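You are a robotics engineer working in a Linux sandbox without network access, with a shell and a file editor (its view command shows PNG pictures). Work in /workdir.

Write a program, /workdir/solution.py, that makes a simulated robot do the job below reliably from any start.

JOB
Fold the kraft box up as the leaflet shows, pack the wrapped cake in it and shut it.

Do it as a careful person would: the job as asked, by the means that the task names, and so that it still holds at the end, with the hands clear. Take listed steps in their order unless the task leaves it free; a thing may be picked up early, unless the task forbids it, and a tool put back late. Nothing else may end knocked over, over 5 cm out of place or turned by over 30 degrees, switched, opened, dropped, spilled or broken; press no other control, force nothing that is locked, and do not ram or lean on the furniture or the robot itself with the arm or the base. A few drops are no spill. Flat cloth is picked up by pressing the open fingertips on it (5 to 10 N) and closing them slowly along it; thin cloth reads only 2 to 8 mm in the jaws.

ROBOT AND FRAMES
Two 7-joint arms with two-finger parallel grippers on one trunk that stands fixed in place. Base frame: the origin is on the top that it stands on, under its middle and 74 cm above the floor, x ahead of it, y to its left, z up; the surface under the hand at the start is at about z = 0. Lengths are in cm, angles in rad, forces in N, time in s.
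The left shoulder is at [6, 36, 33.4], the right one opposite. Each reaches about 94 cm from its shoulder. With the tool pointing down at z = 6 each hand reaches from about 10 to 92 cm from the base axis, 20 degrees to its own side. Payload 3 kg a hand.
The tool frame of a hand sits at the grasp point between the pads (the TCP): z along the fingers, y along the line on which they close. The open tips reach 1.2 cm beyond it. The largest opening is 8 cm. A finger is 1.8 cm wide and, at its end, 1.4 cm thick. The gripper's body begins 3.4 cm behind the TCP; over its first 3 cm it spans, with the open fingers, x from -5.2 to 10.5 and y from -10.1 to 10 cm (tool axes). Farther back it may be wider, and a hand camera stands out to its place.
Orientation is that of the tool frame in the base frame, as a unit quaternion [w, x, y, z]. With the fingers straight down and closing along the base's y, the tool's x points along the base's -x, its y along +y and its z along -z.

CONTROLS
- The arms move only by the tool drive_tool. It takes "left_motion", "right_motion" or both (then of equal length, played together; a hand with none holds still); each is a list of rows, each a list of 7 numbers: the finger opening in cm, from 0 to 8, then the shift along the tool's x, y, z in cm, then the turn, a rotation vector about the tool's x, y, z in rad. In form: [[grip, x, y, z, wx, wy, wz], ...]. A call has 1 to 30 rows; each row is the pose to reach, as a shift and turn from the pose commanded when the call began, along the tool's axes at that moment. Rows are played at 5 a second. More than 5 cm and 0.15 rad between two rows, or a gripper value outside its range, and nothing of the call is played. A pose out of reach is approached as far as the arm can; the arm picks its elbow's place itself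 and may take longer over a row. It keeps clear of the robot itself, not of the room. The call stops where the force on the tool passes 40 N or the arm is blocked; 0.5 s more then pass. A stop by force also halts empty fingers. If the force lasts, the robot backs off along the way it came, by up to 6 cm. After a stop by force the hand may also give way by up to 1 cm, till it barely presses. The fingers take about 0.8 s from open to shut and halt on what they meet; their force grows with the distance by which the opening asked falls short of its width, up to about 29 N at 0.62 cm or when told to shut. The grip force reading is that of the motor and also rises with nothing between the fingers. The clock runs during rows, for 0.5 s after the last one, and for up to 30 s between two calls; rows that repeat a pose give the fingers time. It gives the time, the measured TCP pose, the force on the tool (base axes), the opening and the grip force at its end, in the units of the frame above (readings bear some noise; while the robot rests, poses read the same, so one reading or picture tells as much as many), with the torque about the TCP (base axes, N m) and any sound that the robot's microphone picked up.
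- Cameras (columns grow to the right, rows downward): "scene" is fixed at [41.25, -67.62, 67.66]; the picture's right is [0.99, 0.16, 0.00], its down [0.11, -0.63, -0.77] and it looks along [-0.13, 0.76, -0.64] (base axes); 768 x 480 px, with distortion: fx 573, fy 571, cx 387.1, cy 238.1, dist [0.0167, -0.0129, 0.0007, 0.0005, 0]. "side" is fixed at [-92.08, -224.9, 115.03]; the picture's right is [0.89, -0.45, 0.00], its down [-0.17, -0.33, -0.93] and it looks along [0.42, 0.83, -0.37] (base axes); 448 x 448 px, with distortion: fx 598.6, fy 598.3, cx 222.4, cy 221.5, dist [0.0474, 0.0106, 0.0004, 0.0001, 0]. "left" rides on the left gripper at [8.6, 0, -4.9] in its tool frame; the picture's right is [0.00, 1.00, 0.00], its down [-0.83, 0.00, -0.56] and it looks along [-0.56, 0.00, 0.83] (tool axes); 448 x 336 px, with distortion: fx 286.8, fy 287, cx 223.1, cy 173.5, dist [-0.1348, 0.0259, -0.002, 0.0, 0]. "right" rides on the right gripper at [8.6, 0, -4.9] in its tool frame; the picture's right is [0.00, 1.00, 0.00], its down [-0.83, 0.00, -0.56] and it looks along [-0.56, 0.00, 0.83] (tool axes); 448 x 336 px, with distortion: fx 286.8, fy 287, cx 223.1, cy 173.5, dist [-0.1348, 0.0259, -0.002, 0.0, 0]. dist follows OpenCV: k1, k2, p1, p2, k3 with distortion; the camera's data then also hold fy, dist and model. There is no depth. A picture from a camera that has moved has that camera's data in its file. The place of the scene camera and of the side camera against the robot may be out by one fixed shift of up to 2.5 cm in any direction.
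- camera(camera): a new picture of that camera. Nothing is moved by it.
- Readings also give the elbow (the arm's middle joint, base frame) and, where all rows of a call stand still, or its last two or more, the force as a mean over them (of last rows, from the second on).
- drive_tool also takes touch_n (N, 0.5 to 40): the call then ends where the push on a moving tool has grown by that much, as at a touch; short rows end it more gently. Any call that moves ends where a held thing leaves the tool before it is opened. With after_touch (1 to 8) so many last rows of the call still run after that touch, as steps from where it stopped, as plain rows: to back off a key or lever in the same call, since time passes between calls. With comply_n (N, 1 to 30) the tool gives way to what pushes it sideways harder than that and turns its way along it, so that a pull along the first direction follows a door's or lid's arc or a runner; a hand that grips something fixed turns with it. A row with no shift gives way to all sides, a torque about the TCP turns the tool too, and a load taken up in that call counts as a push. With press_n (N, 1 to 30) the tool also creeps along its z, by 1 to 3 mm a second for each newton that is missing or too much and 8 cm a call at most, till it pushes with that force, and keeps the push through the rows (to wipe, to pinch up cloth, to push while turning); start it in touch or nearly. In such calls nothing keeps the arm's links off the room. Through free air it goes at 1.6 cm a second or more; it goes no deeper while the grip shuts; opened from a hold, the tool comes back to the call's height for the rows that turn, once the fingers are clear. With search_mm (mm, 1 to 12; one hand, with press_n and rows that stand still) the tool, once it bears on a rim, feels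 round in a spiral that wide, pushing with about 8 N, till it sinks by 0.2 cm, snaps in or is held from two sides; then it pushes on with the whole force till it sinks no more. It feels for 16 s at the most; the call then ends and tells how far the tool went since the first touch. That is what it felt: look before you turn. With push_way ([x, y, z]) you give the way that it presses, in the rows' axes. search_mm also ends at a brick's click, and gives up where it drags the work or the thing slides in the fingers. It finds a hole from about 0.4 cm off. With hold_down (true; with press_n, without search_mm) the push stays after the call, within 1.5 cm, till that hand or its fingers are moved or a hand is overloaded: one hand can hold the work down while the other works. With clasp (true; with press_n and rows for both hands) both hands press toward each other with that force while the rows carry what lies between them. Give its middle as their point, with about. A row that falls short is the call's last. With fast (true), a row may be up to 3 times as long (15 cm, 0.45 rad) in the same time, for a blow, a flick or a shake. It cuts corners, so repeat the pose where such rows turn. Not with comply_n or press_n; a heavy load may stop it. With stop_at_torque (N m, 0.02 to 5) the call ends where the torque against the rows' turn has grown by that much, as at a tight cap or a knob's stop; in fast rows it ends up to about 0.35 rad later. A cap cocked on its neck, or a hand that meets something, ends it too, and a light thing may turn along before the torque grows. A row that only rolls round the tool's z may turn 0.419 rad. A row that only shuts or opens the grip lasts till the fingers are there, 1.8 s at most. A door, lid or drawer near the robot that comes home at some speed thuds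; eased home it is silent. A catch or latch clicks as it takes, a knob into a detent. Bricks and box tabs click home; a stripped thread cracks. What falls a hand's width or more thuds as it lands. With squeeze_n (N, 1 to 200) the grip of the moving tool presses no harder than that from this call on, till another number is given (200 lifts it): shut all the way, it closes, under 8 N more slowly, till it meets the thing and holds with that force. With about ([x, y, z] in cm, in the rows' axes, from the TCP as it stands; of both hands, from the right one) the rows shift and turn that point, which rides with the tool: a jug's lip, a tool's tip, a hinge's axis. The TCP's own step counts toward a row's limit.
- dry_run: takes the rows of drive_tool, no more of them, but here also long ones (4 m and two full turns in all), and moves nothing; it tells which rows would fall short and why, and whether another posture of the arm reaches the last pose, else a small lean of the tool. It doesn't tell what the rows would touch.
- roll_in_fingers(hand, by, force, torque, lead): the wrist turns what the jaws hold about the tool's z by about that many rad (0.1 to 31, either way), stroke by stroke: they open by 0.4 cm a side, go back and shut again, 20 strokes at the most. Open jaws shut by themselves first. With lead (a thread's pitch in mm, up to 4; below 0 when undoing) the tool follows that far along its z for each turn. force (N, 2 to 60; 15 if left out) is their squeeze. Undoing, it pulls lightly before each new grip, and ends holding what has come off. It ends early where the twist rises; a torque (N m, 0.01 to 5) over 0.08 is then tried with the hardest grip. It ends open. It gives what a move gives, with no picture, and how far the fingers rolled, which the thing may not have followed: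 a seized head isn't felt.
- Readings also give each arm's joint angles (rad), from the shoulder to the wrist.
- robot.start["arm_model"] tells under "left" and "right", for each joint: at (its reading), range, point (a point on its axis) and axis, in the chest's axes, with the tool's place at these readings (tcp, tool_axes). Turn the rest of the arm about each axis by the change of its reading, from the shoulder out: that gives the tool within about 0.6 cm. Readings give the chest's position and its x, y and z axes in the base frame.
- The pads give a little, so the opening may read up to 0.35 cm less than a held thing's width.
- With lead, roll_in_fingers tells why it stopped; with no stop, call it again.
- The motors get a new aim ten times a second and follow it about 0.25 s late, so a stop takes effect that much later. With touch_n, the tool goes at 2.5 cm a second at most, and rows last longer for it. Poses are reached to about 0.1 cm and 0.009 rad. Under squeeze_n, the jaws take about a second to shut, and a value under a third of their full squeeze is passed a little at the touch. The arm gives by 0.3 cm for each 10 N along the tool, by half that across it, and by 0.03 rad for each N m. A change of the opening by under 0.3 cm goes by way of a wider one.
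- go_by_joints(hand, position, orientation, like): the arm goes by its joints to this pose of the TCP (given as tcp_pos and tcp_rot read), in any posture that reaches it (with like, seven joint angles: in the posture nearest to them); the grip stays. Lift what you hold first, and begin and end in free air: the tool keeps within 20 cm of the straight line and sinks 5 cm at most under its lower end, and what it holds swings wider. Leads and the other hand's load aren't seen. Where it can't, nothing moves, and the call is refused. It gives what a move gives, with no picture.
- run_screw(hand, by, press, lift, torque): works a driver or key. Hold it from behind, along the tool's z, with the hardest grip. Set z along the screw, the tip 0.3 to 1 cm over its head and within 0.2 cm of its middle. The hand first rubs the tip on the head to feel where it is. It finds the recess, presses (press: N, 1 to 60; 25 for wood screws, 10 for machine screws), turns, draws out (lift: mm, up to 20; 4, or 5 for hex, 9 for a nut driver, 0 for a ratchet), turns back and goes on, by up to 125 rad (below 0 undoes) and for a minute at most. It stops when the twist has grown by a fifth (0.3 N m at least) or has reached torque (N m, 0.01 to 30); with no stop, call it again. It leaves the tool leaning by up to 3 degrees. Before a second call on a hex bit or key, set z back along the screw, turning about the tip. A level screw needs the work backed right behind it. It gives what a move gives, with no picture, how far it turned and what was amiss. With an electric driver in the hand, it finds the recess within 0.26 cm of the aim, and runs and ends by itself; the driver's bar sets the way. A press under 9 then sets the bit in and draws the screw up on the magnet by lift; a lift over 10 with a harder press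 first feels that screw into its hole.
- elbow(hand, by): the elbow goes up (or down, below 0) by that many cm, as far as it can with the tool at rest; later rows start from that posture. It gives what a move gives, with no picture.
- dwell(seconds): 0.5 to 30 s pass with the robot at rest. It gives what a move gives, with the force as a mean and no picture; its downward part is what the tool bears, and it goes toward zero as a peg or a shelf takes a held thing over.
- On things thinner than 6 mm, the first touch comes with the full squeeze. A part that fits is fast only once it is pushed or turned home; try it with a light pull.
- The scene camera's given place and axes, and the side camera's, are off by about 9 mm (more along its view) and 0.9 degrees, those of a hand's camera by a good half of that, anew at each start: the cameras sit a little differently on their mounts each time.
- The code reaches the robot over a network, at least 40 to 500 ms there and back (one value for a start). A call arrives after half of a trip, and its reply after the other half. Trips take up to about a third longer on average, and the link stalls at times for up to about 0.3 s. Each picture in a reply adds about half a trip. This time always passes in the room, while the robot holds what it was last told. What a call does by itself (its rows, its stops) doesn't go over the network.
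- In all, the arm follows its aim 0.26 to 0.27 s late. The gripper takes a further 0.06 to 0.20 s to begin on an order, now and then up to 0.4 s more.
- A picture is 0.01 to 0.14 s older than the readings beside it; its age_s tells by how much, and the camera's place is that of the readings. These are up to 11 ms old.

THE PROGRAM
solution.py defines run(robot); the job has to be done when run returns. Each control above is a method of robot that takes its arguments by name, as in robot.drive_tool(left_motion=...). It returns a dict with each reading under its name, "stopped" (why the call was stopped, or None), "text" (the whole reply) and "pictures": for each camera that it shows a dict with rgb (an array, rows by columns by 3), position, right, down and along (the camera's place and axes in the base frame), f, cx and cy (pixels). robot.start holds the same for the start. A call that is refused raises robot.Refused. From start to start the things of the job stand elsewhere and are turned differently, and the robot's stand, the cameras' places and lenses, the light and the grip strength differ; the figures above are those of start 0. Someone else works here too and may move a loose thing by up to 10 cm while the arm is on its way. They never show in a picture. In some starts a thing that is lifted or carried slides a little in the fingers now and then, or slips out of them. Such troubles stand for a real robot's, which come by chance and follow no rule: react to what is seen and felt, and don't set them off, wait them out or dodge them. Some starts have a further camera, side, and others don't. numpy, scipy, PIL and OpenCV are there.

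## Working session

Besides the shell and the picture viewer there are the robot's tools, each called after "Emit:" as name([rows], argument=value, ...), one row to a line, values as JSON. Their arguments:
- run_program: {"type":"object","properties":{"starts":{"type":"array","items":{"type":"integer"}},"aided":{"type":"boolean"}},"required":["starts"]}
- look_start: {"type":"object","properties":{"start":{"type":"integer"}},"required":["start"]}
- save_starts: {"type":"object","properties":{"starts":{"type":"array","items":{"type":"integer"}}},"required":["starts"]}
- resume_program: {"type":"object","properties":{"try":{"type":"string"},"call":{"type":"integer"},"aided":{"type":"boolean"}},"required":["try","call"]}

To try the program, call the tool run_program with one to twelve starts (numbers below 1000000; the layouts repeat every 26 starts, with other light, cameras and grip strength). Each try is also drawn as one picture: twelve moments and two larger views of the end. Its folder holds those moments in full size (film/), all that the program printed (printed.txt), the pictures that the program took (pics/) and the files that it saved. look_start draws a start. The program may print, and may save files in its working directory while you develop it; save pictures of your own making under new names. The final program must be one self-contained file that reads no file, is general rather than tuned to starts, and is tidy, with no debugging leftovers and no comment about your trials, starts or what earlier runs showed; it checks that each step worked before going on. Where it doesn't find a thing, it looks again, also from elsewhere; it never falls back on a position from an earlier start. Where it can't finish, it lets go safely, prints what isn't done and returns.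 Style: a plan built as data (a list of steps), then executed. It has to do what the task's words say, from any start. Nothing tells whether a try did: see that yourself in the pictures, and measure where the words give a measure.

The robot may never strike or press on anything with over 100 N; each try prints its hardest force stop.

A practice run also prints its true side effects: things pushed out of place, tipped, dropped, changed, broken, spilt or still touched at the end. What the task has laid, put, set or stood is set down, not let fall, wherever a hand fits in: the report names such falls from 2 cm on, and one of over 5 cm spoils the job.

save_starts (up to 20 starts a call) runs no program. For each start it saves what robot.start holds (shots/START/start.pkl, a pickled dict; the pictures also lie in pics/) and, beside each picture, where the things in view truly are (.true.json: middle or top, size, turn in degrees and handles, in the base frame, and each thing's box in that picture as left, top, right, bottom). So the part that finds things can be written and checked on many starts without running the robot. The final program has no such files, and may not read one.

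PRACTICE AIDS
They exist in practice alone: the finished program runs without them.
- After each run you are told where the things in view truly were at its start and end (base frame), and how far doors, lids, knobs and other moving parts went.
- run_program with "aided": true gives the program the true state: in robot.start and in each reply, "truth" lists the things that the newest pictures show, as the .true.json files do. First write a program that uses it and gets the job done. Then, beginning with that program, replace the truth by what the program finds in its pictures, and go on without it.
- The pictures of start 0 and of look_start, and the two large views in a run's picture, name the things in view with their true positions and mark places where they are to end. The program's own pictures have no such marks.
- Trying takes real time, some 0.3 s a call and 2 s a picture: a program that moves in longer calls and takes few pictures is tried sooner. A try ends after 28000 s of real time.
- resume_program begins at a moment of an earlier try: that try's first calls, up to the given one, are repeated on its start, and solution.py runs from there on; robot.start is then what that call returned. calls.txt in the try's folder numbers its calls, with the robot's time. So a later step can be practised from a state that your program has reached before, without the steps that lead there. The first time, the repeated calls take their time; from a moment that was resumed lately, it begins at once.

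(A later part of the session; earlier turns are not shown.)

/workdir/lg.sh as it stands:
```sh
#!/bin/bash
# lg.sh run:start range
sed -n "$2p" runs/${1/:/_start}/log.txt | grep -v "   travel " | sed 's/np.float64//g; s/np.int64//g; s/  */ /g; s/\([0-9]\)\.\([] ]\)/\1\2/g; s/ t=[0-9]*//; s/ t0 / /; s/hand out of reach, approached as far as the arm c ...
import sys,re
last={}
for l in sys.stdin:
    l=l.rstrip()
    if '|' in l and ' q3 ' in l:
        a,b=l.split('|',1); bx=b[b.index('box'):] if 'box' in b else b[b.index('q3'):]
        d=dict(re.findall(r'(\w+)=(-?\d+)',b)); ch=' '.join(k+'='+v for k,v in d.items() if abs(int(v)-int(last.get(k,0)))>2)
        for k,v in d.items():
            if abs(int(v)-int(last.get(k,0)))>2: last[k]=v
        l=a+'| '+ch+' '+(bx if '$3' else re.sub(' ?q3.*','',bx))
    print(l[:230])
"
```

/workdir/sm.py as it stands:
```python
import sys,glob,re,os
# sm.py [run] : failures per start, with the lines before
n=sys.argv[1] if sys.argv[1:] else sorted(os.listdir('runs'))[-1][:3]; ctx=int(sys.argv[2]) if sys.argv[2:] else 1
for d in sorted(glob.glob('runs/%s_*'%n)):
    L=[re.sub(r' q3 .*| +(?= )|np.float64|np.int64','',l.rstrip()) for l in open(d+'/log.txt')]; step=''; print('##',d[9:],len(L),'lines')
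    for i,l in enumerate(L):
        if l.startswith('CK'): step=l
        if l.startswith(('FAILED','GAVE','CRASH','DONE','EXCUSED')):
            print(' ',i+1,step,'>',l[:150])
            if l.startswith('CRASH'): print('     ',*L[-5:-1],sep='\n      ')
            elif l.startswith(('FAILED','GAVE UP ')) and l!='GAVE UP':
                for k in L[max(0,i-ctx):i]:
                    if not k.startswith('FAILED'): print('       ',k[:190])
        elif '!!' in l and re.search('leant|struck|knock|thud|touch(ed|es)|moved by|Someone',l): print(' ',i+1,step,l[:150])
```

```bash
cd /workdir; python3 sm.py 067 1 | sed "s/{'[^}]*}//" | cut -c1-210; cut -c1-150 chain_all.txt | grep -E "==|NONE|spare (-|0)" 
```

```text
## start29 476 lines
  94 CK 97 lift_flap  > FAILED a hand was stopped on its way
         ?? arms 10.7 15/12 | l body 6.4 #10 at [25. 35. 6.] q [ 0.9 0.39 -0.68 2.8 1.2 0.93 -0.09] | r body 4.7 #22 at [14. 2. 22.] q [ 1.16 0.48 0. 2.46 -0. 0.21 -0.23]
  380 CK 440 lower_cake  > FAILED a hand was stopped on its way
         ?? arms 11.5 19/10 | l body 0.3 #22 at [ 19. -20. 29.] q [1.13 0.65 0.09 1.84 0.15 0.68 1.49] | r body 16.8 #28 at [-12. -28. 60.] q [-0.43 -0.89 -0. 2.75 -0. 1.28 -0.43]
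  402 CK 462 lower_cake  > FAILED a hand was stopped on its way
         ?? arms 12.6 19/10 | l body 1.5 #19 at [ 24. -24. 32.] q [ 1.31 0.64 -0.08 1.89 -0.18 0.56 1.12] | r body 16.8 #28 at [-12. -28. 60.] q [-0.43 -0.89 -0. 2.75 -0. 1.28 -0.43]
  425 CK 479 lower_cake  > FAILED a hand was stopped on its way
         ?? arms 12.5 19/10 | l body 1.7 #19 at [ 25. -24. 32.] q [ 1.32 0.65 -0.09 1.88 -0.19 0.55 1.1 ] | r body 16.9 #28 at [-12. -28. 60.] q [-0.43 -0.89 -0. 2.75 -0. 1.28 -0.43]
  448 CK 497 lower_cake  > FAILED a hand was stopped on its way
         ?? arms 12.3 19/10 | l body 1.8 #22 at [ 16. -17. 26.] q [ 1.32 0.66 -0.09 1.87 -0.16 0.54 1.04] | r body 16.8 #28 at [-12. -28. 60.] q [-0.43 -0.89 0. 2.75 -0. 1.28 -0.43]
  474 CK 514 lower_cake  > FAILED the cake is not where it was seen
         cake 0.81 [-0.05 -0.15 -0.09]
  475 CK 514 lower_cake  > GAVE UP
## start33 63 lines
  41 CK 55 lift_flap {} > FAILED there is no place with room for it
         room here -1.6
  45 CK 76 lift_flap {} > FAILED there is no place with room for it
        CK 76 lift_flap {}
  49 CK 78 lift_flap {} > FAILED there is no place with room for it
        CK 78 lift_flap {}
  53 CK 80 lift_flap {} > FAILED there is no place with room for it
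        CK 80 lift_flap {}
  57 CK 82 lift_flap {} > FAILED there is no place with room for it
        CK 82 lift_flap {}
  61 CK 84 lift_flap {} > FAILED there is no place with room for it
        CK 84 lift_flap {}
  62 CK 84 lift_flap {} > GAVE UP
## start34 457 lines
  408 CK 502 fold_wing  > FAILED a hand was stopped on its way
         ?? arms 19.9 30/19 | l body 16.8 #28 at [-12. 28. 60.] q [-0.43 -0.89 0. 2.75 -0. 1.28 -0.44] | r body 6.2 #22 at [11. 6. 27.] q [ 1.25 0.39 0.03 2.38 0.01 0.38 -2.97]
  417 CK 517 fold_wing  > FAILED a hand was stopped on its way
         ?? arms 19.0 30/19 | l body 16.7 #28 at [-12. 28. 60.] q [-0.43 -0.89 0. 2.75 -0. 1.28 -0.44] | r body 6.0 #22 at [10. 6. 27.] q [ 1.25 0.39 0.03 2.37 -0.03 0.39 0.22]
  427 CK 526 fold_wing  > FAILED a hand was stopped on its way
         ?? arms 22.4 19/30 | l body 1.3 #22 at [ 5. 6. 26.] q [ 2.12 0.23 -0.75 2.71 -0.26 0.7 -3.6 ] | r body 16.8 #28 at [-12. -28. 60.] q [-0.43 -0.89 -0. 2.75 -0. 1.28 -0.43]
  437 CK 537 fold_wing  > FAILED a hand was stopped on its way
         ?? arms 20.0 30/19 | l body 16.8 #28 at [-12. 28. 60.] q [-0.43 -0.89 -0. 2.75 -0. 1.28 -0.43] | r body 6.6 #22 at [11. 6. 27.] q [1.19 0.39 0.08 2.37 0. 0.39 0.18]
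  446 CK 548 fold_wing  > FAILED a hand was stopped on its way
         ?? arms 19.4 30/19 | l body 16.8 #28 at [-12. 28. 60.] q [-0.43 -0.89 -0. 2.75 -0. 1.28 -0.43] | r body 6.3 #22 at [10. 7. 27.] q [ 1.25 0.4 0.03 2.36 0.03 0.39 -2.98]
  455 CK 557 fold_wing  > FAILED a hand was stopped on its way
         ?? arms 19.3 30/19 | l body 16.8 #28 at [-12. 28. 60.] q [-0.43 -0.89 -0. 2.75 -0. 1.28 -0.43] | r body 6.2 #22 at [10. 6. 27.] q [1.25 0.4 0.03 2.37 0. 0.39 0.19]
  456 CK 557 fold_wing  > GAVE UP
## start37 22 lines
  21  > GAVE UP there is no free place to look from
         travel right 0 [[14.9, 16.5, 24.6, 25.2, 32.4], [7.3, 17.5, 25.5, 26.1, 29.9]]
## start39 498 lines
  122 CK 151 raise_walls  > FAILED a hand was stopped on its way
         ?? arms 25.2 2/12 | l body 8.5 #15 at [26. 36. 14.] q [-0.38 0.17 0.37 2.82 0.45 0.69 -0.53] | r body 8.8 #22 at [18. -6. 26.] q [ 0.97 0.22 -0.03 2.78 0.31 0.11 -0.92]
  331 CK 350 roll_side  > FAILED the tabs did not click
        410 pushed l [-8.4 -0. 4.1] F [ 4. -3. 27.] g=0.82 | B=88 F=85 lbe=90 lfe=90 li=105 lw=-4 lo=90 lt=74 L=-65 ri=92 rw=-11 ro=90 T=52 box [-0. -0.4 0.5] t0 t=857
  433 CK 549 fold_wing  > FAILED there is no place with room for it
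        CK 549 fold_wing {'tuck': 57, 'front': 88, ('front ear', 1): 90, ('front ear', -1): 90, 'back': 91, 'lid': -91, ('back ear', -1): 90, ('back ear', 1): 90, ('outer', 1): 90, ('top', 1): 90, (
  496 CK 602 shut_lid  > DONE
## start41 18 lines
  17  > GAVE UP there is no free place to look from
         travel left 0 [[19.2, 9.1, 24.6, 25.2, 37.6], [5.0, 12.1, 20.6, 21.2, 22.5]]
## start44 1043 lines
  919 CK 542 fold_wing  > FAILED there is no place with room for it
        CK 542 fold_wing {'tuck': 60, 'front': 87, ('front ear', 1): 90, ('front ear', -1): 90, 'back': 85, 'lid': -87, ('back ear', -1): 90, ('back ear', 1): 90, ('outer', -1): 90, ('top', -1): 90,
  1040 CK 590 shut_lid  > DONE
## start54 543 lines
  298 CK 348 roll_side  > FAILED the tabs did not click
        389 pushed r [8.4 0.1 4.1] F [-1. -2. 4.] g=0.74 | B=85 F=84 lbe=73 lfe=80 lw=-7 L=-63 rbe=90 rfe=90 ri=105 rw=-9 ro=90 rt=74 T=53 box [-0. -0.2 0. ] t0 t=762
  350 CK 397 roll_side  > FAILED the tabs did not click
        459 pushed r [ 8.3 -0. 4.1] F [ 0. -1. 4.] g=0.74 | B=84 F=84 lbe=73 lfe=80 lw=-7 L=-62 rbe=90 rfe=90 ri=103 rw=-9 ro=90 rt=76 T=54 box [-0. 0.2 -0.7] t0 t=891
  441 CK 467 roll_side  > FAILED the tabs did not click
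        557 pushed l [-8.4 -0.1 4.2] F [1. 1. 2.] g=0.67 | B=84 F=83 lbe=90 lfe=90 li=112 lw=-7 lo=90 lt=68 L=-64 rbe=81 rfe=81 rw=-9 T=55 box [0. 0.2 0.4] t0 t=1083
  479 CK 565 roll_side  > FAILED a hand was stopped on its way
         ?? arms 12.3 3/10 | l body 3.5 #22 at [ 13. -13. 29.] q [1.28 0.44 0.05 2.31 0.9 0.11 0.35] | r body 18.1 #10 at [ 36. -33. 24.] q [-0.21 -0.12 0.2 2.67 0.6 0.9 -1.9 ]
  509 CK 610 roll_side  > FAILED a hand was stopped on its way
         ?? arms 12.3 3/2 | l body 3.2 #22 at [ 15. -14. 29.] q [1.2 0.47 0.11 2.26 0.92 0.13 0.24] | r body 18.3 #2 at [ 37. -34. 24.] q [-0.19 -0.11 0.13 2.67 0.61 0.9 1.24]
  541 CK 650 roll_side  > FAILED a hand was stopped on its way
         ?? arms 6.7 19/22 | l body 12.5 #21 at [23. 3. 29.] q [ 0.82 0.27 0.27 2.53 0.62 0.41 -0.58] | r body 12.0 #15 at [ 28. -28. 26.] q [ 0.37 -0.19 0.01 2.73 0.22 1.08 -0.33]
  542 CK 650 roll_side  > GAVE UP
## start57 463 lines
  461 CK 586 shut_lid  > DONE
## start61 549 lines
  196 CK 219 turn_ear  > FAILED a hand was stopped on its way
         ?? arms 13.9 2/3 | l body 8.4 #15 at [24. 45. 22.] q [-0.19 -0.2 -0.34 2.87 0.36 0.9 -0.37] | r body 4.7 #22 at [19. 15. 26.] q [ 1.43 0.6 -0.28 2.04 0.31 0.53 -1.48]
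  300 CK 321 roll_side  > FAILED the tabs did not click
        360 pushed r [ 8.4 -0.1 3.2] F [-1. -0. -1.] g=0.71 | B=82 F=88 lbe=75 lfe=80 lw=-7 L=-65 rbe=84 rfe=78 rw=-6 ro=1 T=57 box [0.3 0.6 0.5] t1 t=756
  514 CK 626 shut_lid  > FAILED a hand was stopped on its way
         ?? arms 18.4 2/19 | l body 16.8 #28 at [-11. 28. 60.] q [-0.43 -0.88 -0. 2.74 0. 1.28 -0.44] | r body 11.5 #22 at [30. 15. 27.] q [ 0.99 0.69 -0. 1.81 -0. 0.66 -1.9 ]
  547 CK 645 shut_lid  > DONE
## start64 399 lines
  350 CK 415 lower_cake  > FAILED the robot refuses the way for an arm
         refused go_by_joints it found no way there; nothing moved
  361 CK 415 lower_cake  > FAILED the box was not seen clearly
         fits find 1.83/0.09 *3.40/0.37 sd 0.57 err [ 0.11 3.6 -2.43] L-15 lw+16 F-10
  370 CK 415 lower_cake  > FAILED the box was not seen clearly
         fits find 2.68/0.14 *3.41/0.29 sd 0.42 err [ 1.14 3.51 14.13] lbe-13
  379 CK 415 lower_cake  > FAILED the box was not seen clearly
         fits find 2.04/0.09 *4.25/0.41 sd 0.45 err [ 0.09 2.76 -2.16] T+9 L-22 lw+15
  388 CK 415 lower_cake  > FAILED the box was not seen clearly
         fits find 2.69/0.15 *3.78/0.35 sd 0.44 err [ 1.03 3.29 12.48] lfe-14 lbe-12
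  397 CK 415 lower_cake  > FAILED the box was not seen clearly
         fits find 1.91/0.10 *4.27/0.40 sd 0.46 err [ 0.08 2.79 -2.21] T+7 L-23 lw+15
  398 CK 415 lower_cake  > GAVE UP
## start72 464 lines
  55 CK 56 lift_flap {} > FAILED the robot refuses the way for an arm
         refused go_by_joints it found no way there; nothing moved
  407 CK 511 fold_wing  > FAILED there is no place with room for it
        CK 511 fold_wing {'front': 90, 'tuck': 65, ('front ear', 1): 90, ('front ear', -1): 90, 'back': 89, 'lid': -91, ('back ear', 1): 90, ('back ear', -1): 90, ('outer', -1): 90, ('top', -1): 90,
  462 CK 559 shut_lid  > DONE
== 24 [ 2.2 19.7] -118.0
lift_flap NONE 49 
lift_flap NONE 677 
raise_walls left  [  34.  -22. -158.] spare 0.4 ((0, 0, 1), 3.5, 1) [('rt', 37)] {'card/things': 0.4, 'hold things': 0.5}
turn_ear   left  [  34.  -20. -178.] spare 0.7 ((0, 0, 1), 'front', 1, -1) [('rt', 15)] {'card/things': 0.7}
fold_wing NONE 3083 
fold_wing NONE 3692 
== 2 [ 11.3 -17.8] 115.0
lift_flap  right [ 21. -12. 115.] spare 0.4 ('front', -1, 1, (-30, 40, -1, 3.5)) [('l0', 9)] {'hold swing': 0.4, 'arms': 0.4, 'card/things': 0.9, 'hol
lift_flap  right [  23.  -12. -165.] spare 0.4 ('tuck', -1, 1, (0, 25, 1, 0)) [('rf', 16)] {'table': 0.4, 'work q4': 0.7}
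== 7 [ 10.7 -17.4] 100.0
lift_flap  right [ 21. -15. 100.] spare -0.3 ('front', 0, 1, (-55, 25, 1, 3.5)) [('l0', 8)] {'arms': -0.1, 'card/things': 0.6, 'hold body15': 1.0}
lift_flap  right [  21.  -19. -160.] spare 0.6 ('tuck', -1, 1, (0, 25, 1, 0)) [('lf', 20)] {'table': 0.6, 'hold body22': 1.5}
== 10 [  9.9 -14.8] 87.0
lift_flap  right [ 18. -15.  87.] spare 0.1 ('front', 1, 1, (-55, 25, -1, 0)) [('l0', 7)] {'hold q6': 0.1, 'hold body16': 0.7}
lift_flap  right [  16.  -21. -153.] spare 0.3 ('tuck', -1, 1, (0, 25, 1, 0)) [('lf', 9), ('rf', 17)] {'table': 0.3, 'hold body3': 0.5, 'work q4': 0.5
== 23 [ 12.8 -19. ] 109.0
lift_flap  left  [ 19. -15. 109.] spare -0.3 ('front', 0, 1, (-30, 40, -1, 3.5)) [('l0', 6)] {'hold q4': -0.3, 'hold body19': -0.2, 'hold swing': 0.1,
== 0 [13.4 13. ] -93.0
== 1 [ 18.3 -20.4] -99.0
== 4 [ 13.6 -17.1] 62.0
lift_flap  right [ 22. -15.  62.] spare 0.8 ('front', 0.5, 1, (30, 40, -1, 0)) [('l0', 7)] {'hold swing': 0.9, 'hold body22': 0.9, 'table': 1.4}
lift_flap  right [  24.  -19. -168.] spare 0.6 ('tuck', -1, 1, (30, 40, -1, 0)) [('lf', 26)] {'work things': 0.6, 'table': 0.7, 'arms': 1.1, 'hold bod
fold_wing  right [ 24.   1. -58.] spare 0.8 ((-1, 25, 1), 1, -1) [('rt', 1), ('rf', 17), ('lt', 1)] {'table': 0.8, 'work swing': 1.0, 'arms': 1.6}
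== 6 [ 9.5 19.4] 60.0
== 14 [10.5 17.8] -57.0
lift_flap  right [ 18.  24. -17.] spare 0.6 ('front', 1, 1, (-30, 40, -1, 0)) [('lt', 7), ('lt', 6)] {'work body22': 0.9, 'hold q4': 1.6, 'card/things
raise_walls right [ 20.   8. -17.] spare 0.9 ((1, 25, -1), 3.5, -1) [('lt', 12)] {'card/body': 0.9, 'work q6': 1.0, 'work q4': 1.0, 'card/things': 1.2
roll_side  left  [  14.    2. -147.] spare 0.4 ((-1, 25, -1), -1, -1) [('lt', 16), ('rt', 8)] {'card/body': 0.4}
fold_wing  left  [ 40. -18. 143.] spare 0.8 ((-1, 25, -1), 1, -1) [('lt', 1), ('lf', 8), ('rt', 1)] {'work body11': 1.0, 'work things': 1.1, 'work swi
== 16 [12.8 15.9] -79.0
lift_flap  left  [  7.  20. -79.] spare 0.7 ('tuck', -1, -1, (55, 25, 1, -3.5)) [('r0', 6)] {'hold body22': 0.7, 'work things': 0.7, 'arms': 1.1, 'hol
== 17 [  7.9 -18.2] 51.0
== 19 [ 12.6 -16.9] 56.0
lift_flap  right [  23.  -19. -164.] spare 0.6 ('tuck', -1, 1, (0, 25, 1, 0)) [('lf', 30)] {'table': 0.6, 'hold body22': 1.2}
== 21 [16.6 16.6] -82.0
== 22 [10.7 18.4] 100.0
lift_flap  left  [ 21.  -2. 100.] spare 0.8 ('front', -1, 1, (30, 40, -1, 0)) [('l-', 18)] {'hold q4': 0.8, 'arms': 1.2, 'table': 1.3, 'hold body3': 1
lift_flap  right [  21.  -14. -160.] spare 0.6 ('tuck', -1, 1, (0, 25, 1, 0)) [('rf', 22)] {'table': 0.6, 'work q4': 0.7}
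== 25 [14.1 18.3] 113.0
lift_flap  left  [ 22.  14. -17.] spare 0.6 ('tuck', 1, 1, (-30, 40, -1, 0)) [('lf', 27)] {'table': 0.6, 'work q4': 0.8, 'arms': 1.6}
```

```bash
cd /workdir && ./lg.sh 067:54 274,300 | cut -c1-170; echo; ./lg.sh 067:54 338,352 | cut -c1-170;  echo; ./lg.sh 067:54 372,392 | cut -c1-170; echo; ./lg.sh 067:54 424,442 | cut -c1-170
```

```text
364 go r [14.1 -0.1 11.9] F [ 0 -1 -0] g=7.98 | B=82 F=86 lbe=73 lfe=80 lw=-7 L=-64 rbe=78 rfe=82 ri=7 rw=-9 ro=40 rt=7 T=56 box [0.1 0.2 1 ] t1
365 go r [11.5 0 13.5] F [-0 0 -1] g=7.15 | rbe=82 ro=56 box [0.1 0.1 1 ] t1
366 go r [ 8.5 0 14 ] F [1 1 0] g=6.26 | L=-61 rbe=87 rfe=87 ro=74 box [0.1 0.1 1 ]
367 go r [ 5.7 -0 13.3] F [ 2 -0 0] g=5.42 | rbe=90 rfe=90 ro=90 T=53 box [0.2 0.1 1 ]
368 go r [ 3.7 -0.1 11.8] F [ 1 -0 1] g=4.15 | rbe=93 rfe=94 ri=14 rt=39 box [0.4 0.2 1 ]
369 wait r [ 3.7 -0.1 11.7] F [ 1 -1 0] g=4.07 | rt=42 box [0.3 0.2 1 ]
370 go r [23.8 0.1 8 ] F [-0 -0 -0] g=6.97 | rbe=80 rfe=82 ri=1 ro=47 rt=20 box [0.1 0.2 0 ]
371 go r [19.2 0.2 8.4] F [ 0 -1 -0] g=6.97 | F=83 ro=52 box [0.1 0.2 0 ]
372 go r [15.5 0.1 9.2] F [-0 1 -0] g=6.93 | rbe=85 rfe=86 ro=69 box [0.1 0.2 0 ]
373 go r [12.5 0 8.9] F [ 0 -0 0] g=6.97 | rbe=88 ro=83 rt=25 box [0.1 0.2 0 ]
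374 go r [ 9 -0.2 8.5] F [ 1 0 -0] g=5.73 | rbe=91 rfe=91 ri=8 ro=90 rt=35 box [0.3 0.2 1 ]
375 go r [ 7.5 -0.1 7.6] F [ 0 -0 2] g=5.27 | rbe=94 rfe=94 ri=18 rt=67 box [0.4 0.1 1 ]
376 go r [ 7.1 -0.1 5.9] F [ 1 -0 1] g=4.67 | ri=47 rt=74 box [0.1 0 1 ]
377 go r [ 7.5 -0.1 4.8] F [-1 0 1] g=3.60 | rbe=89 rfe=89 ri=71 box [-0.1 0.2 0 ]
378 go r [ 8 -0.1 4.4] F [-0 -0 1] g=1.87 | ri=93 box [-0.1 0.2 0 ]
379 squeezed r [ 8.5 -0 4.6] F [-0 0 -0] g=0.58 | ri=108 box [-0.1 0.1 0 ]
 ?? arms 6.1 2/18 | l body 16.6 #15 at [25 15 26] q [ 0.63 -0.11 0.01 2.67 0.48 0.97 -0.02] | r body 8.5 #22 at [ 17 -10 25] q [ 0.88 0.24 -0.01 2.81 -0 0.09 -0.46]
381 pushed r [8.4 0 4.1] F [-0 1 1] g=0.70 |  box [ 0 -0 0]
383 squeezed r [ 8.4 -0.1 4.6] F [ 1 -1 -1] g=0.61 |  box [-0 0.2 0 ] t1
 ?? arms 6.0 2/18 | l body 16.7 #15 at [25 15 26] q [ 0.63 -0.12 0.01 2.67 0.48 0.97 -0.02] | r body 8.7 #22 at [ 18 -10 25] q [ 0.85 0.24 0.01 2.81 -0 0.1 -0.47]
385 pushed r [8.5 0 4.1] F [-2 1 1] g=0.76 | ri=105 box [-0.1 0.1 0 ]
387 squeezed r [ 8.4 -0.1 4.6] F [-1 -0 0] g=0.61 | L=-65 T=56 box [ 0 -0 0]
 ?? arms 6.0 2/18 | l body 16.7 #15 at [25 15 26] q [ 0.63 -0.11 0.01 2.67 0.48 0.97 -0.02] | r body 8.7 #22 at [ 18 -10 25] q [ 0.85 0.24 0.01 2.81 -0 0.09 -0.46]
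389 pushed r [8.4 0.1 4.1] F [-1 -2 4] g=0.74 | B=85 T=53 box [-0 -0.2 0 ]
FAILED the tabs did not click
 fits find 7.46/0.53 7.04/0.55 7.10/0.55 8.76/0.71 7.96/0.56 7.46/0.53 7.04/0.55 7.10/0.55 *8.76/0.72 7.97/0.57 sd 0.19 err [-0.04 0.04 -0.31] rw+9 rt-11 lw+7

446 go r [7.1 0.1 6.2] F [-2 0 7] g=4.54 | B=82 F=82 lbe=73 lfe=80 lw=-7 L=-60 rbe=95 rfe=89 ri=106 rw=-9 ro=89 rt=14 T=53 box [ 0.2 0.4 -0.7]
447 go r [7.5 0 4.8] F [-1 1 -0] g=2.81 | rbe=89 ri=95 rt=57 box [ 0.1 0.4 -0.7]
448 go r [7.9 0.1 4.4] F [-0 -0 1] g=1.62 | ri=108 rt=62 box [ 0 0.3 -0.7]
449 squeezed r [8.4 0 4.7] F [-2 -1 -1] g=0.59 | L=-63 ri=119 box [-0 0.3 -0.7]
 ?? arms 8.3 2/18 | l body 15.9 #15 at [20 13 23] q [ 1.22 -0.25 -0.37 2.89 0.38 0.4 0.1 ] | r body 8.4 #21 at [ 22 -19 25] q [ 0.82 0.18 -0 2.93 0.12 0.02 -0.45]
451 pushed r [8.4 0.1 4.2] F [-0 -0 1] g=0.78 | ri=116 box [-0 0.3 -0.7]
453 squeezed r [ 8.4 -0.1 4.6] F [-2 -0 0] g=0.58 | T=56 box [ 0 0.4 -0.7]
 ?? arms 8.3 2/18 | l body 15.9 #15 at [20 13 23] q [ 1.22 -0.25 -0.37 2.89 0.38 0.4 0.1 ] | r body 8.4 #21 at [ 22 -19 25] q [ 0.83 0.18 -0.02 2.93 0.11 0.02 -0.44]
455 pushed r [8.4 0.1 4.2] F [-0 -1 1] g=0.66 | ri=112 rt=68 box [-0 0.2 -0.7]
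457 squeezed r [ 8.4 -0.1 4.5] F [-0 0 0] g=0.60 |  box [ 0 0.3 -0.7] t1
 ?? arms 8.2 2/18 | l body 15.9 #15 at [21 13 23] q [ 1.21 -0.25 -0.37 2.88 0.37 0.41 0.1 ] | r body 8.4 #21 at [ 22 -19 25] q [ 0.83 0.18 -0.01 2.93 0.11 0.02 -0.44]
459 pushed r [ 8.3 -0 4.1] F [ 0 -1 4] g=0.74 | ri=103 rt=76 box [-0 0.2 -0.7]
FAILED the tabs did not click
 fits find *5.68/0.89 4.35/0.75 4.87/0.76 5.64/0.89 5.17/0.80 sd 0.18 err [-0.08 -0 0.02] lw+7 rw+9 ri-9 rt-9

490 slid r [ 0.1 20.6 12.2] F [-1 0 1] g=0.15 | B=77 lbe=73 lfe=80 lw=-7 L=-75 rbe=78 rfe=82 ri=68 rw=-9 ro=50 rt=39 T=66 box [ 0 1.1 -0.4]
 fits find *4.03/0.89 sd 0.21 err [-0.13 -0.13 -0.94] lw+7 rw+9 ri-8 rt-9
 room here -312.7
== left ((0, 0, 1), -1, -1) spare 1.1 [(('right', ('tuck', 0, 0, 1)), array([ 25., -20., 625]))]
496 slid r [ 0 20.5 12.2] F [-0 -0 -0] g=0.14 |  box [0.1 1.2 0.1]
496 slid r [ 0 20.5 12.2] F [-0 -0 -0] g=0.14 |  box [0.1 1.2 0.1]
 fits find *3.73/0.84 sd 0.22 err [-0.03 -0.06 -0.3 ] lw+7 rw+9 ri-8 rt-9
 room here -1.9
== left ((0, 0, 1), -1, -1) spare 0.9 [(('right', ('tuck', 0, 0, 1)), array([ 24., -16., 625]))]
502 slid r [ 0.1 20.7 12.4] F [ 1 -1 -0] g=0.14 | L=-72 box [-0.1 1 -0.3]
502 slid r [ 0.1 20.7 12.4] F [ 1 -1 -0] g=0.14 |  box [-0.1 1 -0.3]
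 fits find *6.30/0.84 sd 0.18 err [-0.02 -0.1 -0.19] lw+7 rw+9 ri-8 rt-9
 room here -7.0
== left ((0, 0, 1), -1, -1) spare 1.2 [(('right', ('tuck', 0, 0, 1)), array([ 25., -22., 625]))]
508 slid r [ 0.1 20.7 12.3] F [ 0 0 -0] g=0.15 | B=74 box [-0.1 1.2 -0.2]

539 go l [-19 -0.1 8.3] F [-0 -0 0] g=7.01 | B=80 F=81 lbe=80 lfe=81 lw=-7 lo=54 lt=16 L=-59 rbe=78 rw=-9 T=55 box [-0.2 0.5 -0.6]
540 go l [-15.5 -0 9.2] F [ 0 0 -1] g=7.01 | lbe=85 lfe=85 lo=70 box [-0.2 0.5 -0.6]
541 go l [-12.6 0 8.9] F [-0 -0 -0] g=7.01 | lbe=88 lfe=88 li=3 lo=84 lt=19 rfe=81 box [-0.2 0.5 -0.6]
542 go l [-9.1 -0.1 8.5] F [-1 0 -0] g=5.60 | lbe=92 lfe=92 li=9 lo=91 lt=31 box [-0.5 0.5 -0.6]
543 go l [-7.6 0 7.5] F [0 0 1] g=5.21 | lbe=100 lfe=100 li=16 lt=68 box [-0.4 0.5 -0.6]
544 go l [-7.1 0.1 6 ] F [-0 -0 2] g=4.43 | lbe=89 lfe=89 li=60 lo=88 lt=63 box [-0.2 0.4 -0.6]
545 go l [-7.5 0.1 4.9] F [ 1 -1 2] g=2.84 | li=94 lt=58 box [-0.1 0.4 0.4]
546 go l [-7.8 0.1 4.5] F [3 0 3] g=1.59 | li=111 box [-0.2 0.4 -0.6]
547 squeezed l [-8.4 0 4.6] F [2 1 1] g=0.62 | li=121 L=-63 box [-0 0.5 0.4]
 ?? arms 5.8 19/22 | l body 6.7 #22 at [12 -7 25] q [ 1.74 0.44 -0.46 2.46 0.6 0.33 0.65] | r body 21.9 #21 at [ 39 -20 38] q [ 0.21 -0.01 0.24 2.55 0.18 0.84 -1.17]
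549 pushed l [-8.3 0 4.2] F [-1 0 3] g=0.59 | B=83 box [-0.1 0.2 0.4]
551 squeezed l [-8.4 0 4.6] F [ 1 -1 -2] g=0.55 | rbe=81 box [0 0.3 0.4]
 ?? arms 5.6 19/22 | l body 7.0 #22 at [12 -7 25] q [ 1.72 0.44 -0.44 2.46 0.6 0.34 0.65] | r body 21.9 #21 at [ 39 -20 38] q [ 0.21 -0.01 0.24 2.55 0.19 0.84 -1.17]
553 pushed l [-8.3 0.1 4.2] F [-0 -0 2] g=0.80 | li=117 lt=61 box [0 0.2 0.4]
555 squeezed l [-8.4 -0.1 4.5] F [ 1 1 -0] g=0.61 |  box [0.1 0.3 0.4]
 ?? arms 5.9 19/22 | l body 6.5 #22 at [11 -7 25] q [ 1.73 0.44 -0.44 2.46 0.58 0.34 0.66] | r body 21.9 #21 at [ 39 -20 38] q [ 0.21 -0.01 0.24 2.55 0.19 0.84 -1.17]
557 pushed l [-8.4 -0.1 4.2] F [1 1 2] g=0.67 | li=112 lt=68 box [0 0.2 0.4]
FAILED the tabs did not click
```

```bash
cd /workdir && grep -E "squeezed|pushed|heard" runs/067_*/log.txt | sed 's/runs.067_start//; s/.log.txt//; s/  */ /g; s/ t=.*//; s/B=.* \(.i=[0-9]*\) .*\(.t=[0-9]*\).*box/\1 \2 box/' | python3 -c "
import sys,re
for l in sys.stdin:
    l=l.rstrip()
    print(re.sub(r'\[ ','[',l)[:110])
" | grep -v '^54' | head -120
```

```text
29:368 squeezed r [8.3 -0.1 4.7] F [0. 1. -0.] g=0.65 | ri=108 rt=72 box [0.1 0.2 -0.3] t0
29:370 pushed r [8.3 -0.1 4. ] F [0. -1. 2.] g=0.73 | ri=95 rt=84 box [0.1 -0. -0.3] t0
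29:372 squeezed r [8.3 -0.1 4.6] F [1. -1. -0.] g=0.64 | ri=97 rt=84 box [0.1 0. 0.7] t1
29: !! heard: click, click
29:374 pushed r [8.3 -0. 4. ] F [0. 0. 0.] g=0.76 | ri=91 rt=88 box [0. -0.3 -0.3] t0
29:432 squeezed l [-8.2 -0.1 4.7] F [-1. 0. -0.] g=0.61 | ri=91 rt=88 box [-0.2 -0.1 -0.8] t1
29: !! heard: click, click
29:434 pushed l [-8.2 -0. 4. ] F [-1. -1. 2.] g=0.68 | li=91 lt=89 box [-0.1 -0.2 -0.8] t1
34:362 squeezed r [8.3 -0. 4.6] F [-1. 1. 0.] g=0.58 | ri=114 rt=66 box [0.1 0. -0.2] t0
34:364 pushed r [8.3 0. 4.1] F [-0. 1. 2.] g=0.77 | ri=109 rt=70 box [0.1 -0.2 -0.2] t0
34:366 squeezed r [8.3 -0.1 4.5] F [-2. 1. 0.] g=0.60 | ri=111 rt=69 box [-0. -0.1 -0.2] t1
34:368 pushed r [8.3 0. 4.1] F [-1. -1. 3.] g=0.80 | ri=100 rt=80 box [0.1 -0.2 -0.2] t0
34:370 squeezed r [8.4 -0.1 4.6] F [-1. -1. -1.] g=0.60 | ri=102 rt=78 box [-0.1 -0. -0.2] t1
34: !! heard: click, click
34:372 pushed r [8.3 0. 4. ] F [1. -5. 20.] g=0.74 | ri=92 rt=88 box [-0. -0.3 -0.2] t0
34:432 squeezed l [-8.3 0.1 4.7] F [0. -0. -0.] g=0.63 | ri=92 rt=87 box [0. -0.2 0.1] t0
34: !! heard: click, click
34:434 pushed l [-8.3 0.1 4. ] F [-0. -0. 2.] g=0.66 | li=91 lt=89 box [-0.1 -0.2 0.1] t0
39:334 squeezed r [8.3 -0. 4.6] F [-2. 0. -0.] g=0.66 | ri=112 rt=68 box [0. -0.2 -0.4] t0
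39:336 pushed r [8.3 0.1 4.1] F [-1. 0. 2.] g=0.71 | ri=108 rt=72 box [0.1 -0.2 -0.4] t0
39:338 squeezed r [8.3 -0.1 4.7] F [0. 1. -1.] g=0.64 | ri=109 rt=71 box [0.1 0. -0.4] t2
39:340 pushed r [8.2 0.1 4. ] F [2. -5. 15.] g=0.75 | ri=98 rt=81 box [0.1 -0.5 -0.4] t0
39:342 squeezed r [8.3 0. 4. ] F [-2. 3. 4.] g=0.61 | ri=95 rt=86 box [0.1 -0.4 -0.4] t0
39: !! heard: click, click
39:344 pushed r [8.3 0.1 4. ] F [0. -0. 2.] g=0.75 | ri=91 rt=88 box [0.1 -0.5 -0.4] t0
39:400 squeezed l [-8.4 0.1 4.6] F [1. 0. 1.] g=0.63 | ri=92 rt=88 box [-0. -0.3 0.5] t0
39:402 pushed l [-8.4 0.1 4.1] F [1. 0. 1.] g=0.75 | li=105 lt=74 box [0.1 -0.3 0.5] t0
39:404 squeezed l [-8.3 -0.1 4.7] F [-0. -1. -1.] g=0.59 | li=107 lt=73 box [-0.1 -0.1 0.5] t1
39:406 pushed l [-8.4 0. 4.1] F [1. -0. 2.] g=0.78 | li=105 lt=74 box [0. -0.4 0.5] t0
39:408 squeezed l [-8.3 -0. 4.5] F [-1. -2. -2.] g=0.63 | li=107 lt=73 box [-0. -0.3 0.5] t0
39:410 pushed l [-8.4 -0. 4.1] F [4. -3. 27.] g=0.82 | li=105 lt=74 box [-0. -0.4 0.5] t0
39:449 squeezed l [-8.3 0. 4.6] F [-0. -1. -1.] g=0.66 | ri=92 rt=88 box [-0.1 0.1 0.4] t1
39:451 pushed l [-8.3 0. 4.1] F [1. -0. 2.] g=0.75 | li=105 lt=74 box [-0. -0. 0.4] t1
39:453 squeezed l [-8.4 -0.1 4.6] F [0. -1. -1.] g=0.61 | li=106 lt=74 box [-0. 0.1 0.4] t1
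39: !! heard: click, click
39:455 pushed l [-8.4 -0. 4. ] F [-1. -1. 2.] g=0.68 | li=90 lt=91 box [-0. -0. 0.4] t1
44:374 squeezed l [-8.3 0.2 4.6] F [1. -1. 0.] g=0.59 | li=111 lt=69 box [-0.1 0.1 -0.4] t0
44:376 pushed l [-8.3 0.1 4.1] F [1. -1. 3.] g=0.81 | li=105 lt=73 box [-0. 0. -0.4] t0
44:378 squeezed l [-8.4 -0. 4.5] F [0. 1. -1.] g=0.61 | li=112 lt=68 box [0.1 0.2 -0.4] t1
44:380 pushed l [-8.4 -0. 4.1] F [-0. -2. 4.] g=0.67 | li=99 lt=82 box [0.1 -0. 0.6] t0
44:382 squeezed l [-8.3 -0.1 4.5] F [-1. -0. -1.] g=0.62 | li=102 lt=78 box [-0. 0. -0.4] t0
44: !! heard: click, click
44:384 pushed l [-8.3 0. 4. ] F [-0. 0. 2.] g=0.68 | li=92 lt=88 box [-0.1 -0.2 -0.4] t0
44:447 squeezed r [8.5 -0.1 4.8] F [0. 0. 0.] g=0.63 | ri=106 rt=74 box [-0.1 0.1 -0.6] t0
44: !! heard: click, click
44:449 pushed r [8.5 -0. 4. ] F [0. -0. 2.] g=0.69 | ri=91 rt=89 box [-0.1 -0. -0.6] t0
57:397 squeezed l [-8.3 -0. 4.6] F [-0. 0. 0.] g=0.65 | li=107 lt=74 box [-0. -0.8 -0. ] t0
57: !! heard: click, click
57:399 pushed l [-8.3 -0. 4. ] F [0. 0. 3.] g=0.70 | li=92 lt=88 box [-0. -0.8 -0. ] t0
57:451 squeezed r [8.3 -0. 4.6] F [0. 0. -0.] g=0.62 | ri=108 rt=72 box [0. -0.2 -0.4] t0
57:453 pushed r [8.3 -0.1 4.1] F [-0. 0. 2.] g=0.72 | ri=105 rt=74 box [0. -0.2 -0.4] t0
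57:455 squeezed r [8.4 -0.1 4.6] F [-1. -2. -1.] g=0.61 | ri=112 rt=69 box [0. -0.2 -0.4] t1
57: !! heard: click, click
57:457 pushed r [8.4 -0. 4. ] F [-0. 1. 0.] g=0.65 | ri=91 rt=90 box [0.1 -0.3 0.6] t0
61:350 squeezed r [8.3 0.2 4.7] F [-1. 1. 1.] g=0.17 | B=87 F=88 lbe=75 lfe=80 lw=-7 L=-69 rbe=89 rfe=79 rw=-6
61:352 pushed r [8.3 0.2 3.1] F [0. -0. 1.] g=0.74 | B=86 F=88 lbe=75 lfe=80 lw=-7 L=-69 rbe=85 rfe=78 rw=-6 r
61:354 squeezed r [8.3 -0.1 4.7] F [-1. -1. -1.] g=0.18 | B=80 F=88 lbe=75 lfe=80 lw=-7 L=-73 rbe=90 rfe=78 rw
61:356 pushed r [8.4 -0.1 3.2] F [0. -0. -0.] g=0.72 | B=83 F=88 lbe=75 lfe=80 lw=-7 L=-66 rbe=84 rfe=78 rw=-6
61:358 squeezed r [8.3 -0. 4.6] F [-1. -3. -1.] g=0.17 | B=78 F=88 lbe=75 lfe=80 lw=-7 L=-70 rbe=91 rfe=78 rw=
61:360 pushed r [8.4 -0.1 3.2] F [-1. -0. -1.] g=0.71 | B=82 F=88 lbe=75 lfe=80 lw=-7 L=-65 rbe=84 rfe=78 rw=-
61:411 squeezed l [-8.5 0.2 4.5] F [1. -1. 1.] g=0.61 | li=108 lt=72 box [0.2 0. 0.2] t0
61:413 pushed l [-8.4 0.2 4.1] F [0. -0. 3.] g=0.70 | li=100 lt=80 box [0.1 -0. 0.2] t0
61:415 squeezed l [-8.4 -0.1 4.5] F [-0. 1. 0.] g=0.63 | li=101 lt=79 box [-0. 0.3 0.2] t1
61:417 pushed l [-8.4 -0.1 4. ] F [0. -1. 4.] g=0.71 | li=96 lt=84 box [0. 0. 0.2] t0
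61:419 squeezed l [-8.4 -0.1 4.5] F [-0. 0. -0.] g=0.61 | li=97 lt=83 box [0. 0. 0.2] t1
61: !! heard: click, click
61:421 pushed l [-8.4 0. 4. ] F [1. -6. 24.] g=0.81 | li=91 lt=89 box [0. -0.2 0.2] t0
61:478 squeezed r [8.3 -0. 4.8] F [-1. 1. -0.] g=0.64 | ri=109 rt=72 box [0.1 0. -0.3] t0
61: !! heard: click, click
61:480 pushed r [8.3 0.1 4. ] F [-0. -0. 2.] g=0.66 | ri=91 rt=89 box [0.1 0. -0.3] t0
64:340 squeezed r [8.4 -0.1 4.6] F [-2. 1. 0.] g=0.62 | ri=109 rt=71 box [0.1 -0.5 0.2] t0
64:342 pushed r [8.3 -0. 4.1] F [-2. 1. 2.] g=0.67 | ri=100 rt=80 box [0.1 -0.6 0.2] t0
64:344 squeezed r [8.4 -0. 4.6] F [-1. -1. -1.] g=0.62 | ri=102 rt=78 box [-0. -0.6 0.2] t1
64: !! heard: click, click
64:346 pushed r [8.3 0. 4. ] F [-0. -3. 17.] g=0.79 | ri=92 rt=88 box [0. -0.8 0.2] t0
64:407 squeezed l [-8.3 0. 4.6] F [-1. 0. 0.] g=0.63 | ri=92 rt=88 box [-0.1 -0.3 -0.2] t0
64: !! heard: click, click
64:409 pushed l [-8.4 0.1 4. ] F [1. -1. 2.] g=0.67 | li=91 lt=89 box [0. -0.3 -0.2] t0
72:356 squeezed l [-8.3 -0.1 4.7] F [1. 0. -0.] g=0.65 | li=112 lt=68 box [-0. -0. 0.4] t0
72:358 pushed l [-8.3 0. 4. ] F [1. -0. 3.] g=0.70 | li=99 lt=80 box [0. -0.1 0.4] t0
72:360 squeezed l [-8.3 -0.1 4.6] F [-0. -1. -1.] g=0.63 | li=102 lt=78 box [-0. -0. 0.4] t1
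72: !! heard: click, click
72:362 pushed l [-8.3 0. 4. ] F [0. -6. 20.] g=0.79 | li=91 lt=88 box [-0. -0.3 0.4] t0
72:428 squeezed r [8.3 0. 4.7] F [0. -1. -1.] g=0.64 | ri=108 rt=72 box [0.1 -0.2 -0.2] t0
72: !! heard: click, click
72:430 pushed r [8.3 0.2 4. ] F [0. -1. 1.] g=0.72 | ri=91 rt=89 box [0.1 -0.2 -0.2] t0
```

```bash
cd /workdir && L(){ ./lg.sh $1 $2 | sed "s/{'[^}]*}*//; s/^ ??.*//" | grep -v '^$' | cut -c1-175; echo; }; L 067:29 84,96; L 067:29 358,384; L 067:29 396,404;  L 067:29 462,475
```

```text
 fits find *5.01/0.96 sd 0.19 err [-0.19 -0.03 -0.15]
130 enter l [6 5.2 8.7] F [-0 -1 -1] g=3.97 | T=60 box [-0.2 -0 -0.2]
133 press l [6.1 5.2 1.6] F [-5 -2 24] g=3.97 |  box [-0.2 -0 -0.2]
 fits glance *6.03/0.85 sd 0.34 err [ 0.13 -0.07 -0.02]
137 enter r [ 5.8 -15.1 8.2] F [-0 1 1] g=0.00 |  box [ 0.1 -0.1 -0 ]
 !! stopped in row 2 (right hand): the force on the tool passed its limit at 40 N (the readings are from after the stop); the commanded pose is now the measured one
FAILED a hand was stopped on its way
 fits find *4.35/0.94 4.31/0.94 sd 0.23 err [-0 -0.02 -0.08]

437 go r [ 0 20.5 12.3] F [-0 -1 -0] g=0.14 | B=87 F=85 lbe=90 lfe=90 li=91 lw=-17 lo=90 lt=88 L=-86 ri=91 rw=-9 rt=88 T=67 box [-0.3 -0 -0.8] t1
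 fits find *6.29/0.86 4.59/0.63 4.23/0.63 4.58/0.62 5.34/0.64 6.19/0.83 sd 0.19 err [-0.06 -0.22 -0.23] rw+9 lw+17
CK 440 lower_cake 
== right (1,) spare 2.4 [(('right', ('tuck', 0, 0, 1)), array([ 24., -4., -130]))]
 tray 0.37 [ 22.3 -26.7 -167.6]
 cake 0.62 [-0.18 0.32 -1.38]
 fits find *3.94/0.78 3.94/0.78 sd 0.60 err [ 0.09 0.06 -0.19] rw+9 L+7
 room here 2.5
 tray 0.51 [ 24.2 -24.7 -86.6]
 cake 0.66 [ 0.08 -0.1 -0.36]
shift cake left (2, -1, 9, 20) [ 40 -35 -6.36307594]
 cake 0.51 [ 0.04 0.03 -0.26]
 !! stopped in row 4 (left hand): the force on the tool passed its limit at 50 N (the readings are from after the stop); the commanded pose is now the measured one
FAILED a hand was stopped on its way
 fits find *4.54/0.86 sd 0.21 err [ 0.07 -0.09 -0.13] rw+6
CK 462 lower_cake 

shift cake left (3.5, -1, -9, -20) [ 42.5 -30 -166.68973862]
 cake 0.41 [0.03 0.26 0.74]
 !! stopped in row 4 (left hand): the force on the tool passed its limit at 47 N (the readings are from after the stop); the commanded pose is now the measured one
FAILED a hand was stopped on its way
 fits find *4.50/0.86 sd 0.22 err [ 0.11 -0.22 -0.53]

 tray 0.52 [ 24.2 -24.7 -86.6]
 cake 0.80 [-0.13 -0.11 0.29]
shift cake left (3.5, -1, -9, -20) [ 42.5 -32.5 -110.72227429]
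 cake 0.53 [-0.09 0.2 0.57]
528 cake l [12.9 18.4 4.5] F [ 0 -1 1] g=6.09 | B=87 lbe=90 li=91 lw=-17 L=-92 rbe=90 rfe=90 ri=91 rw=12 ro=90 rt=88 T=51 box [ 3.3 1.5 10.2]
 cake 0.81 [-0.05 -0.15 -0.09]
FAILED the cake is not where it was seen
GAVE UP
```

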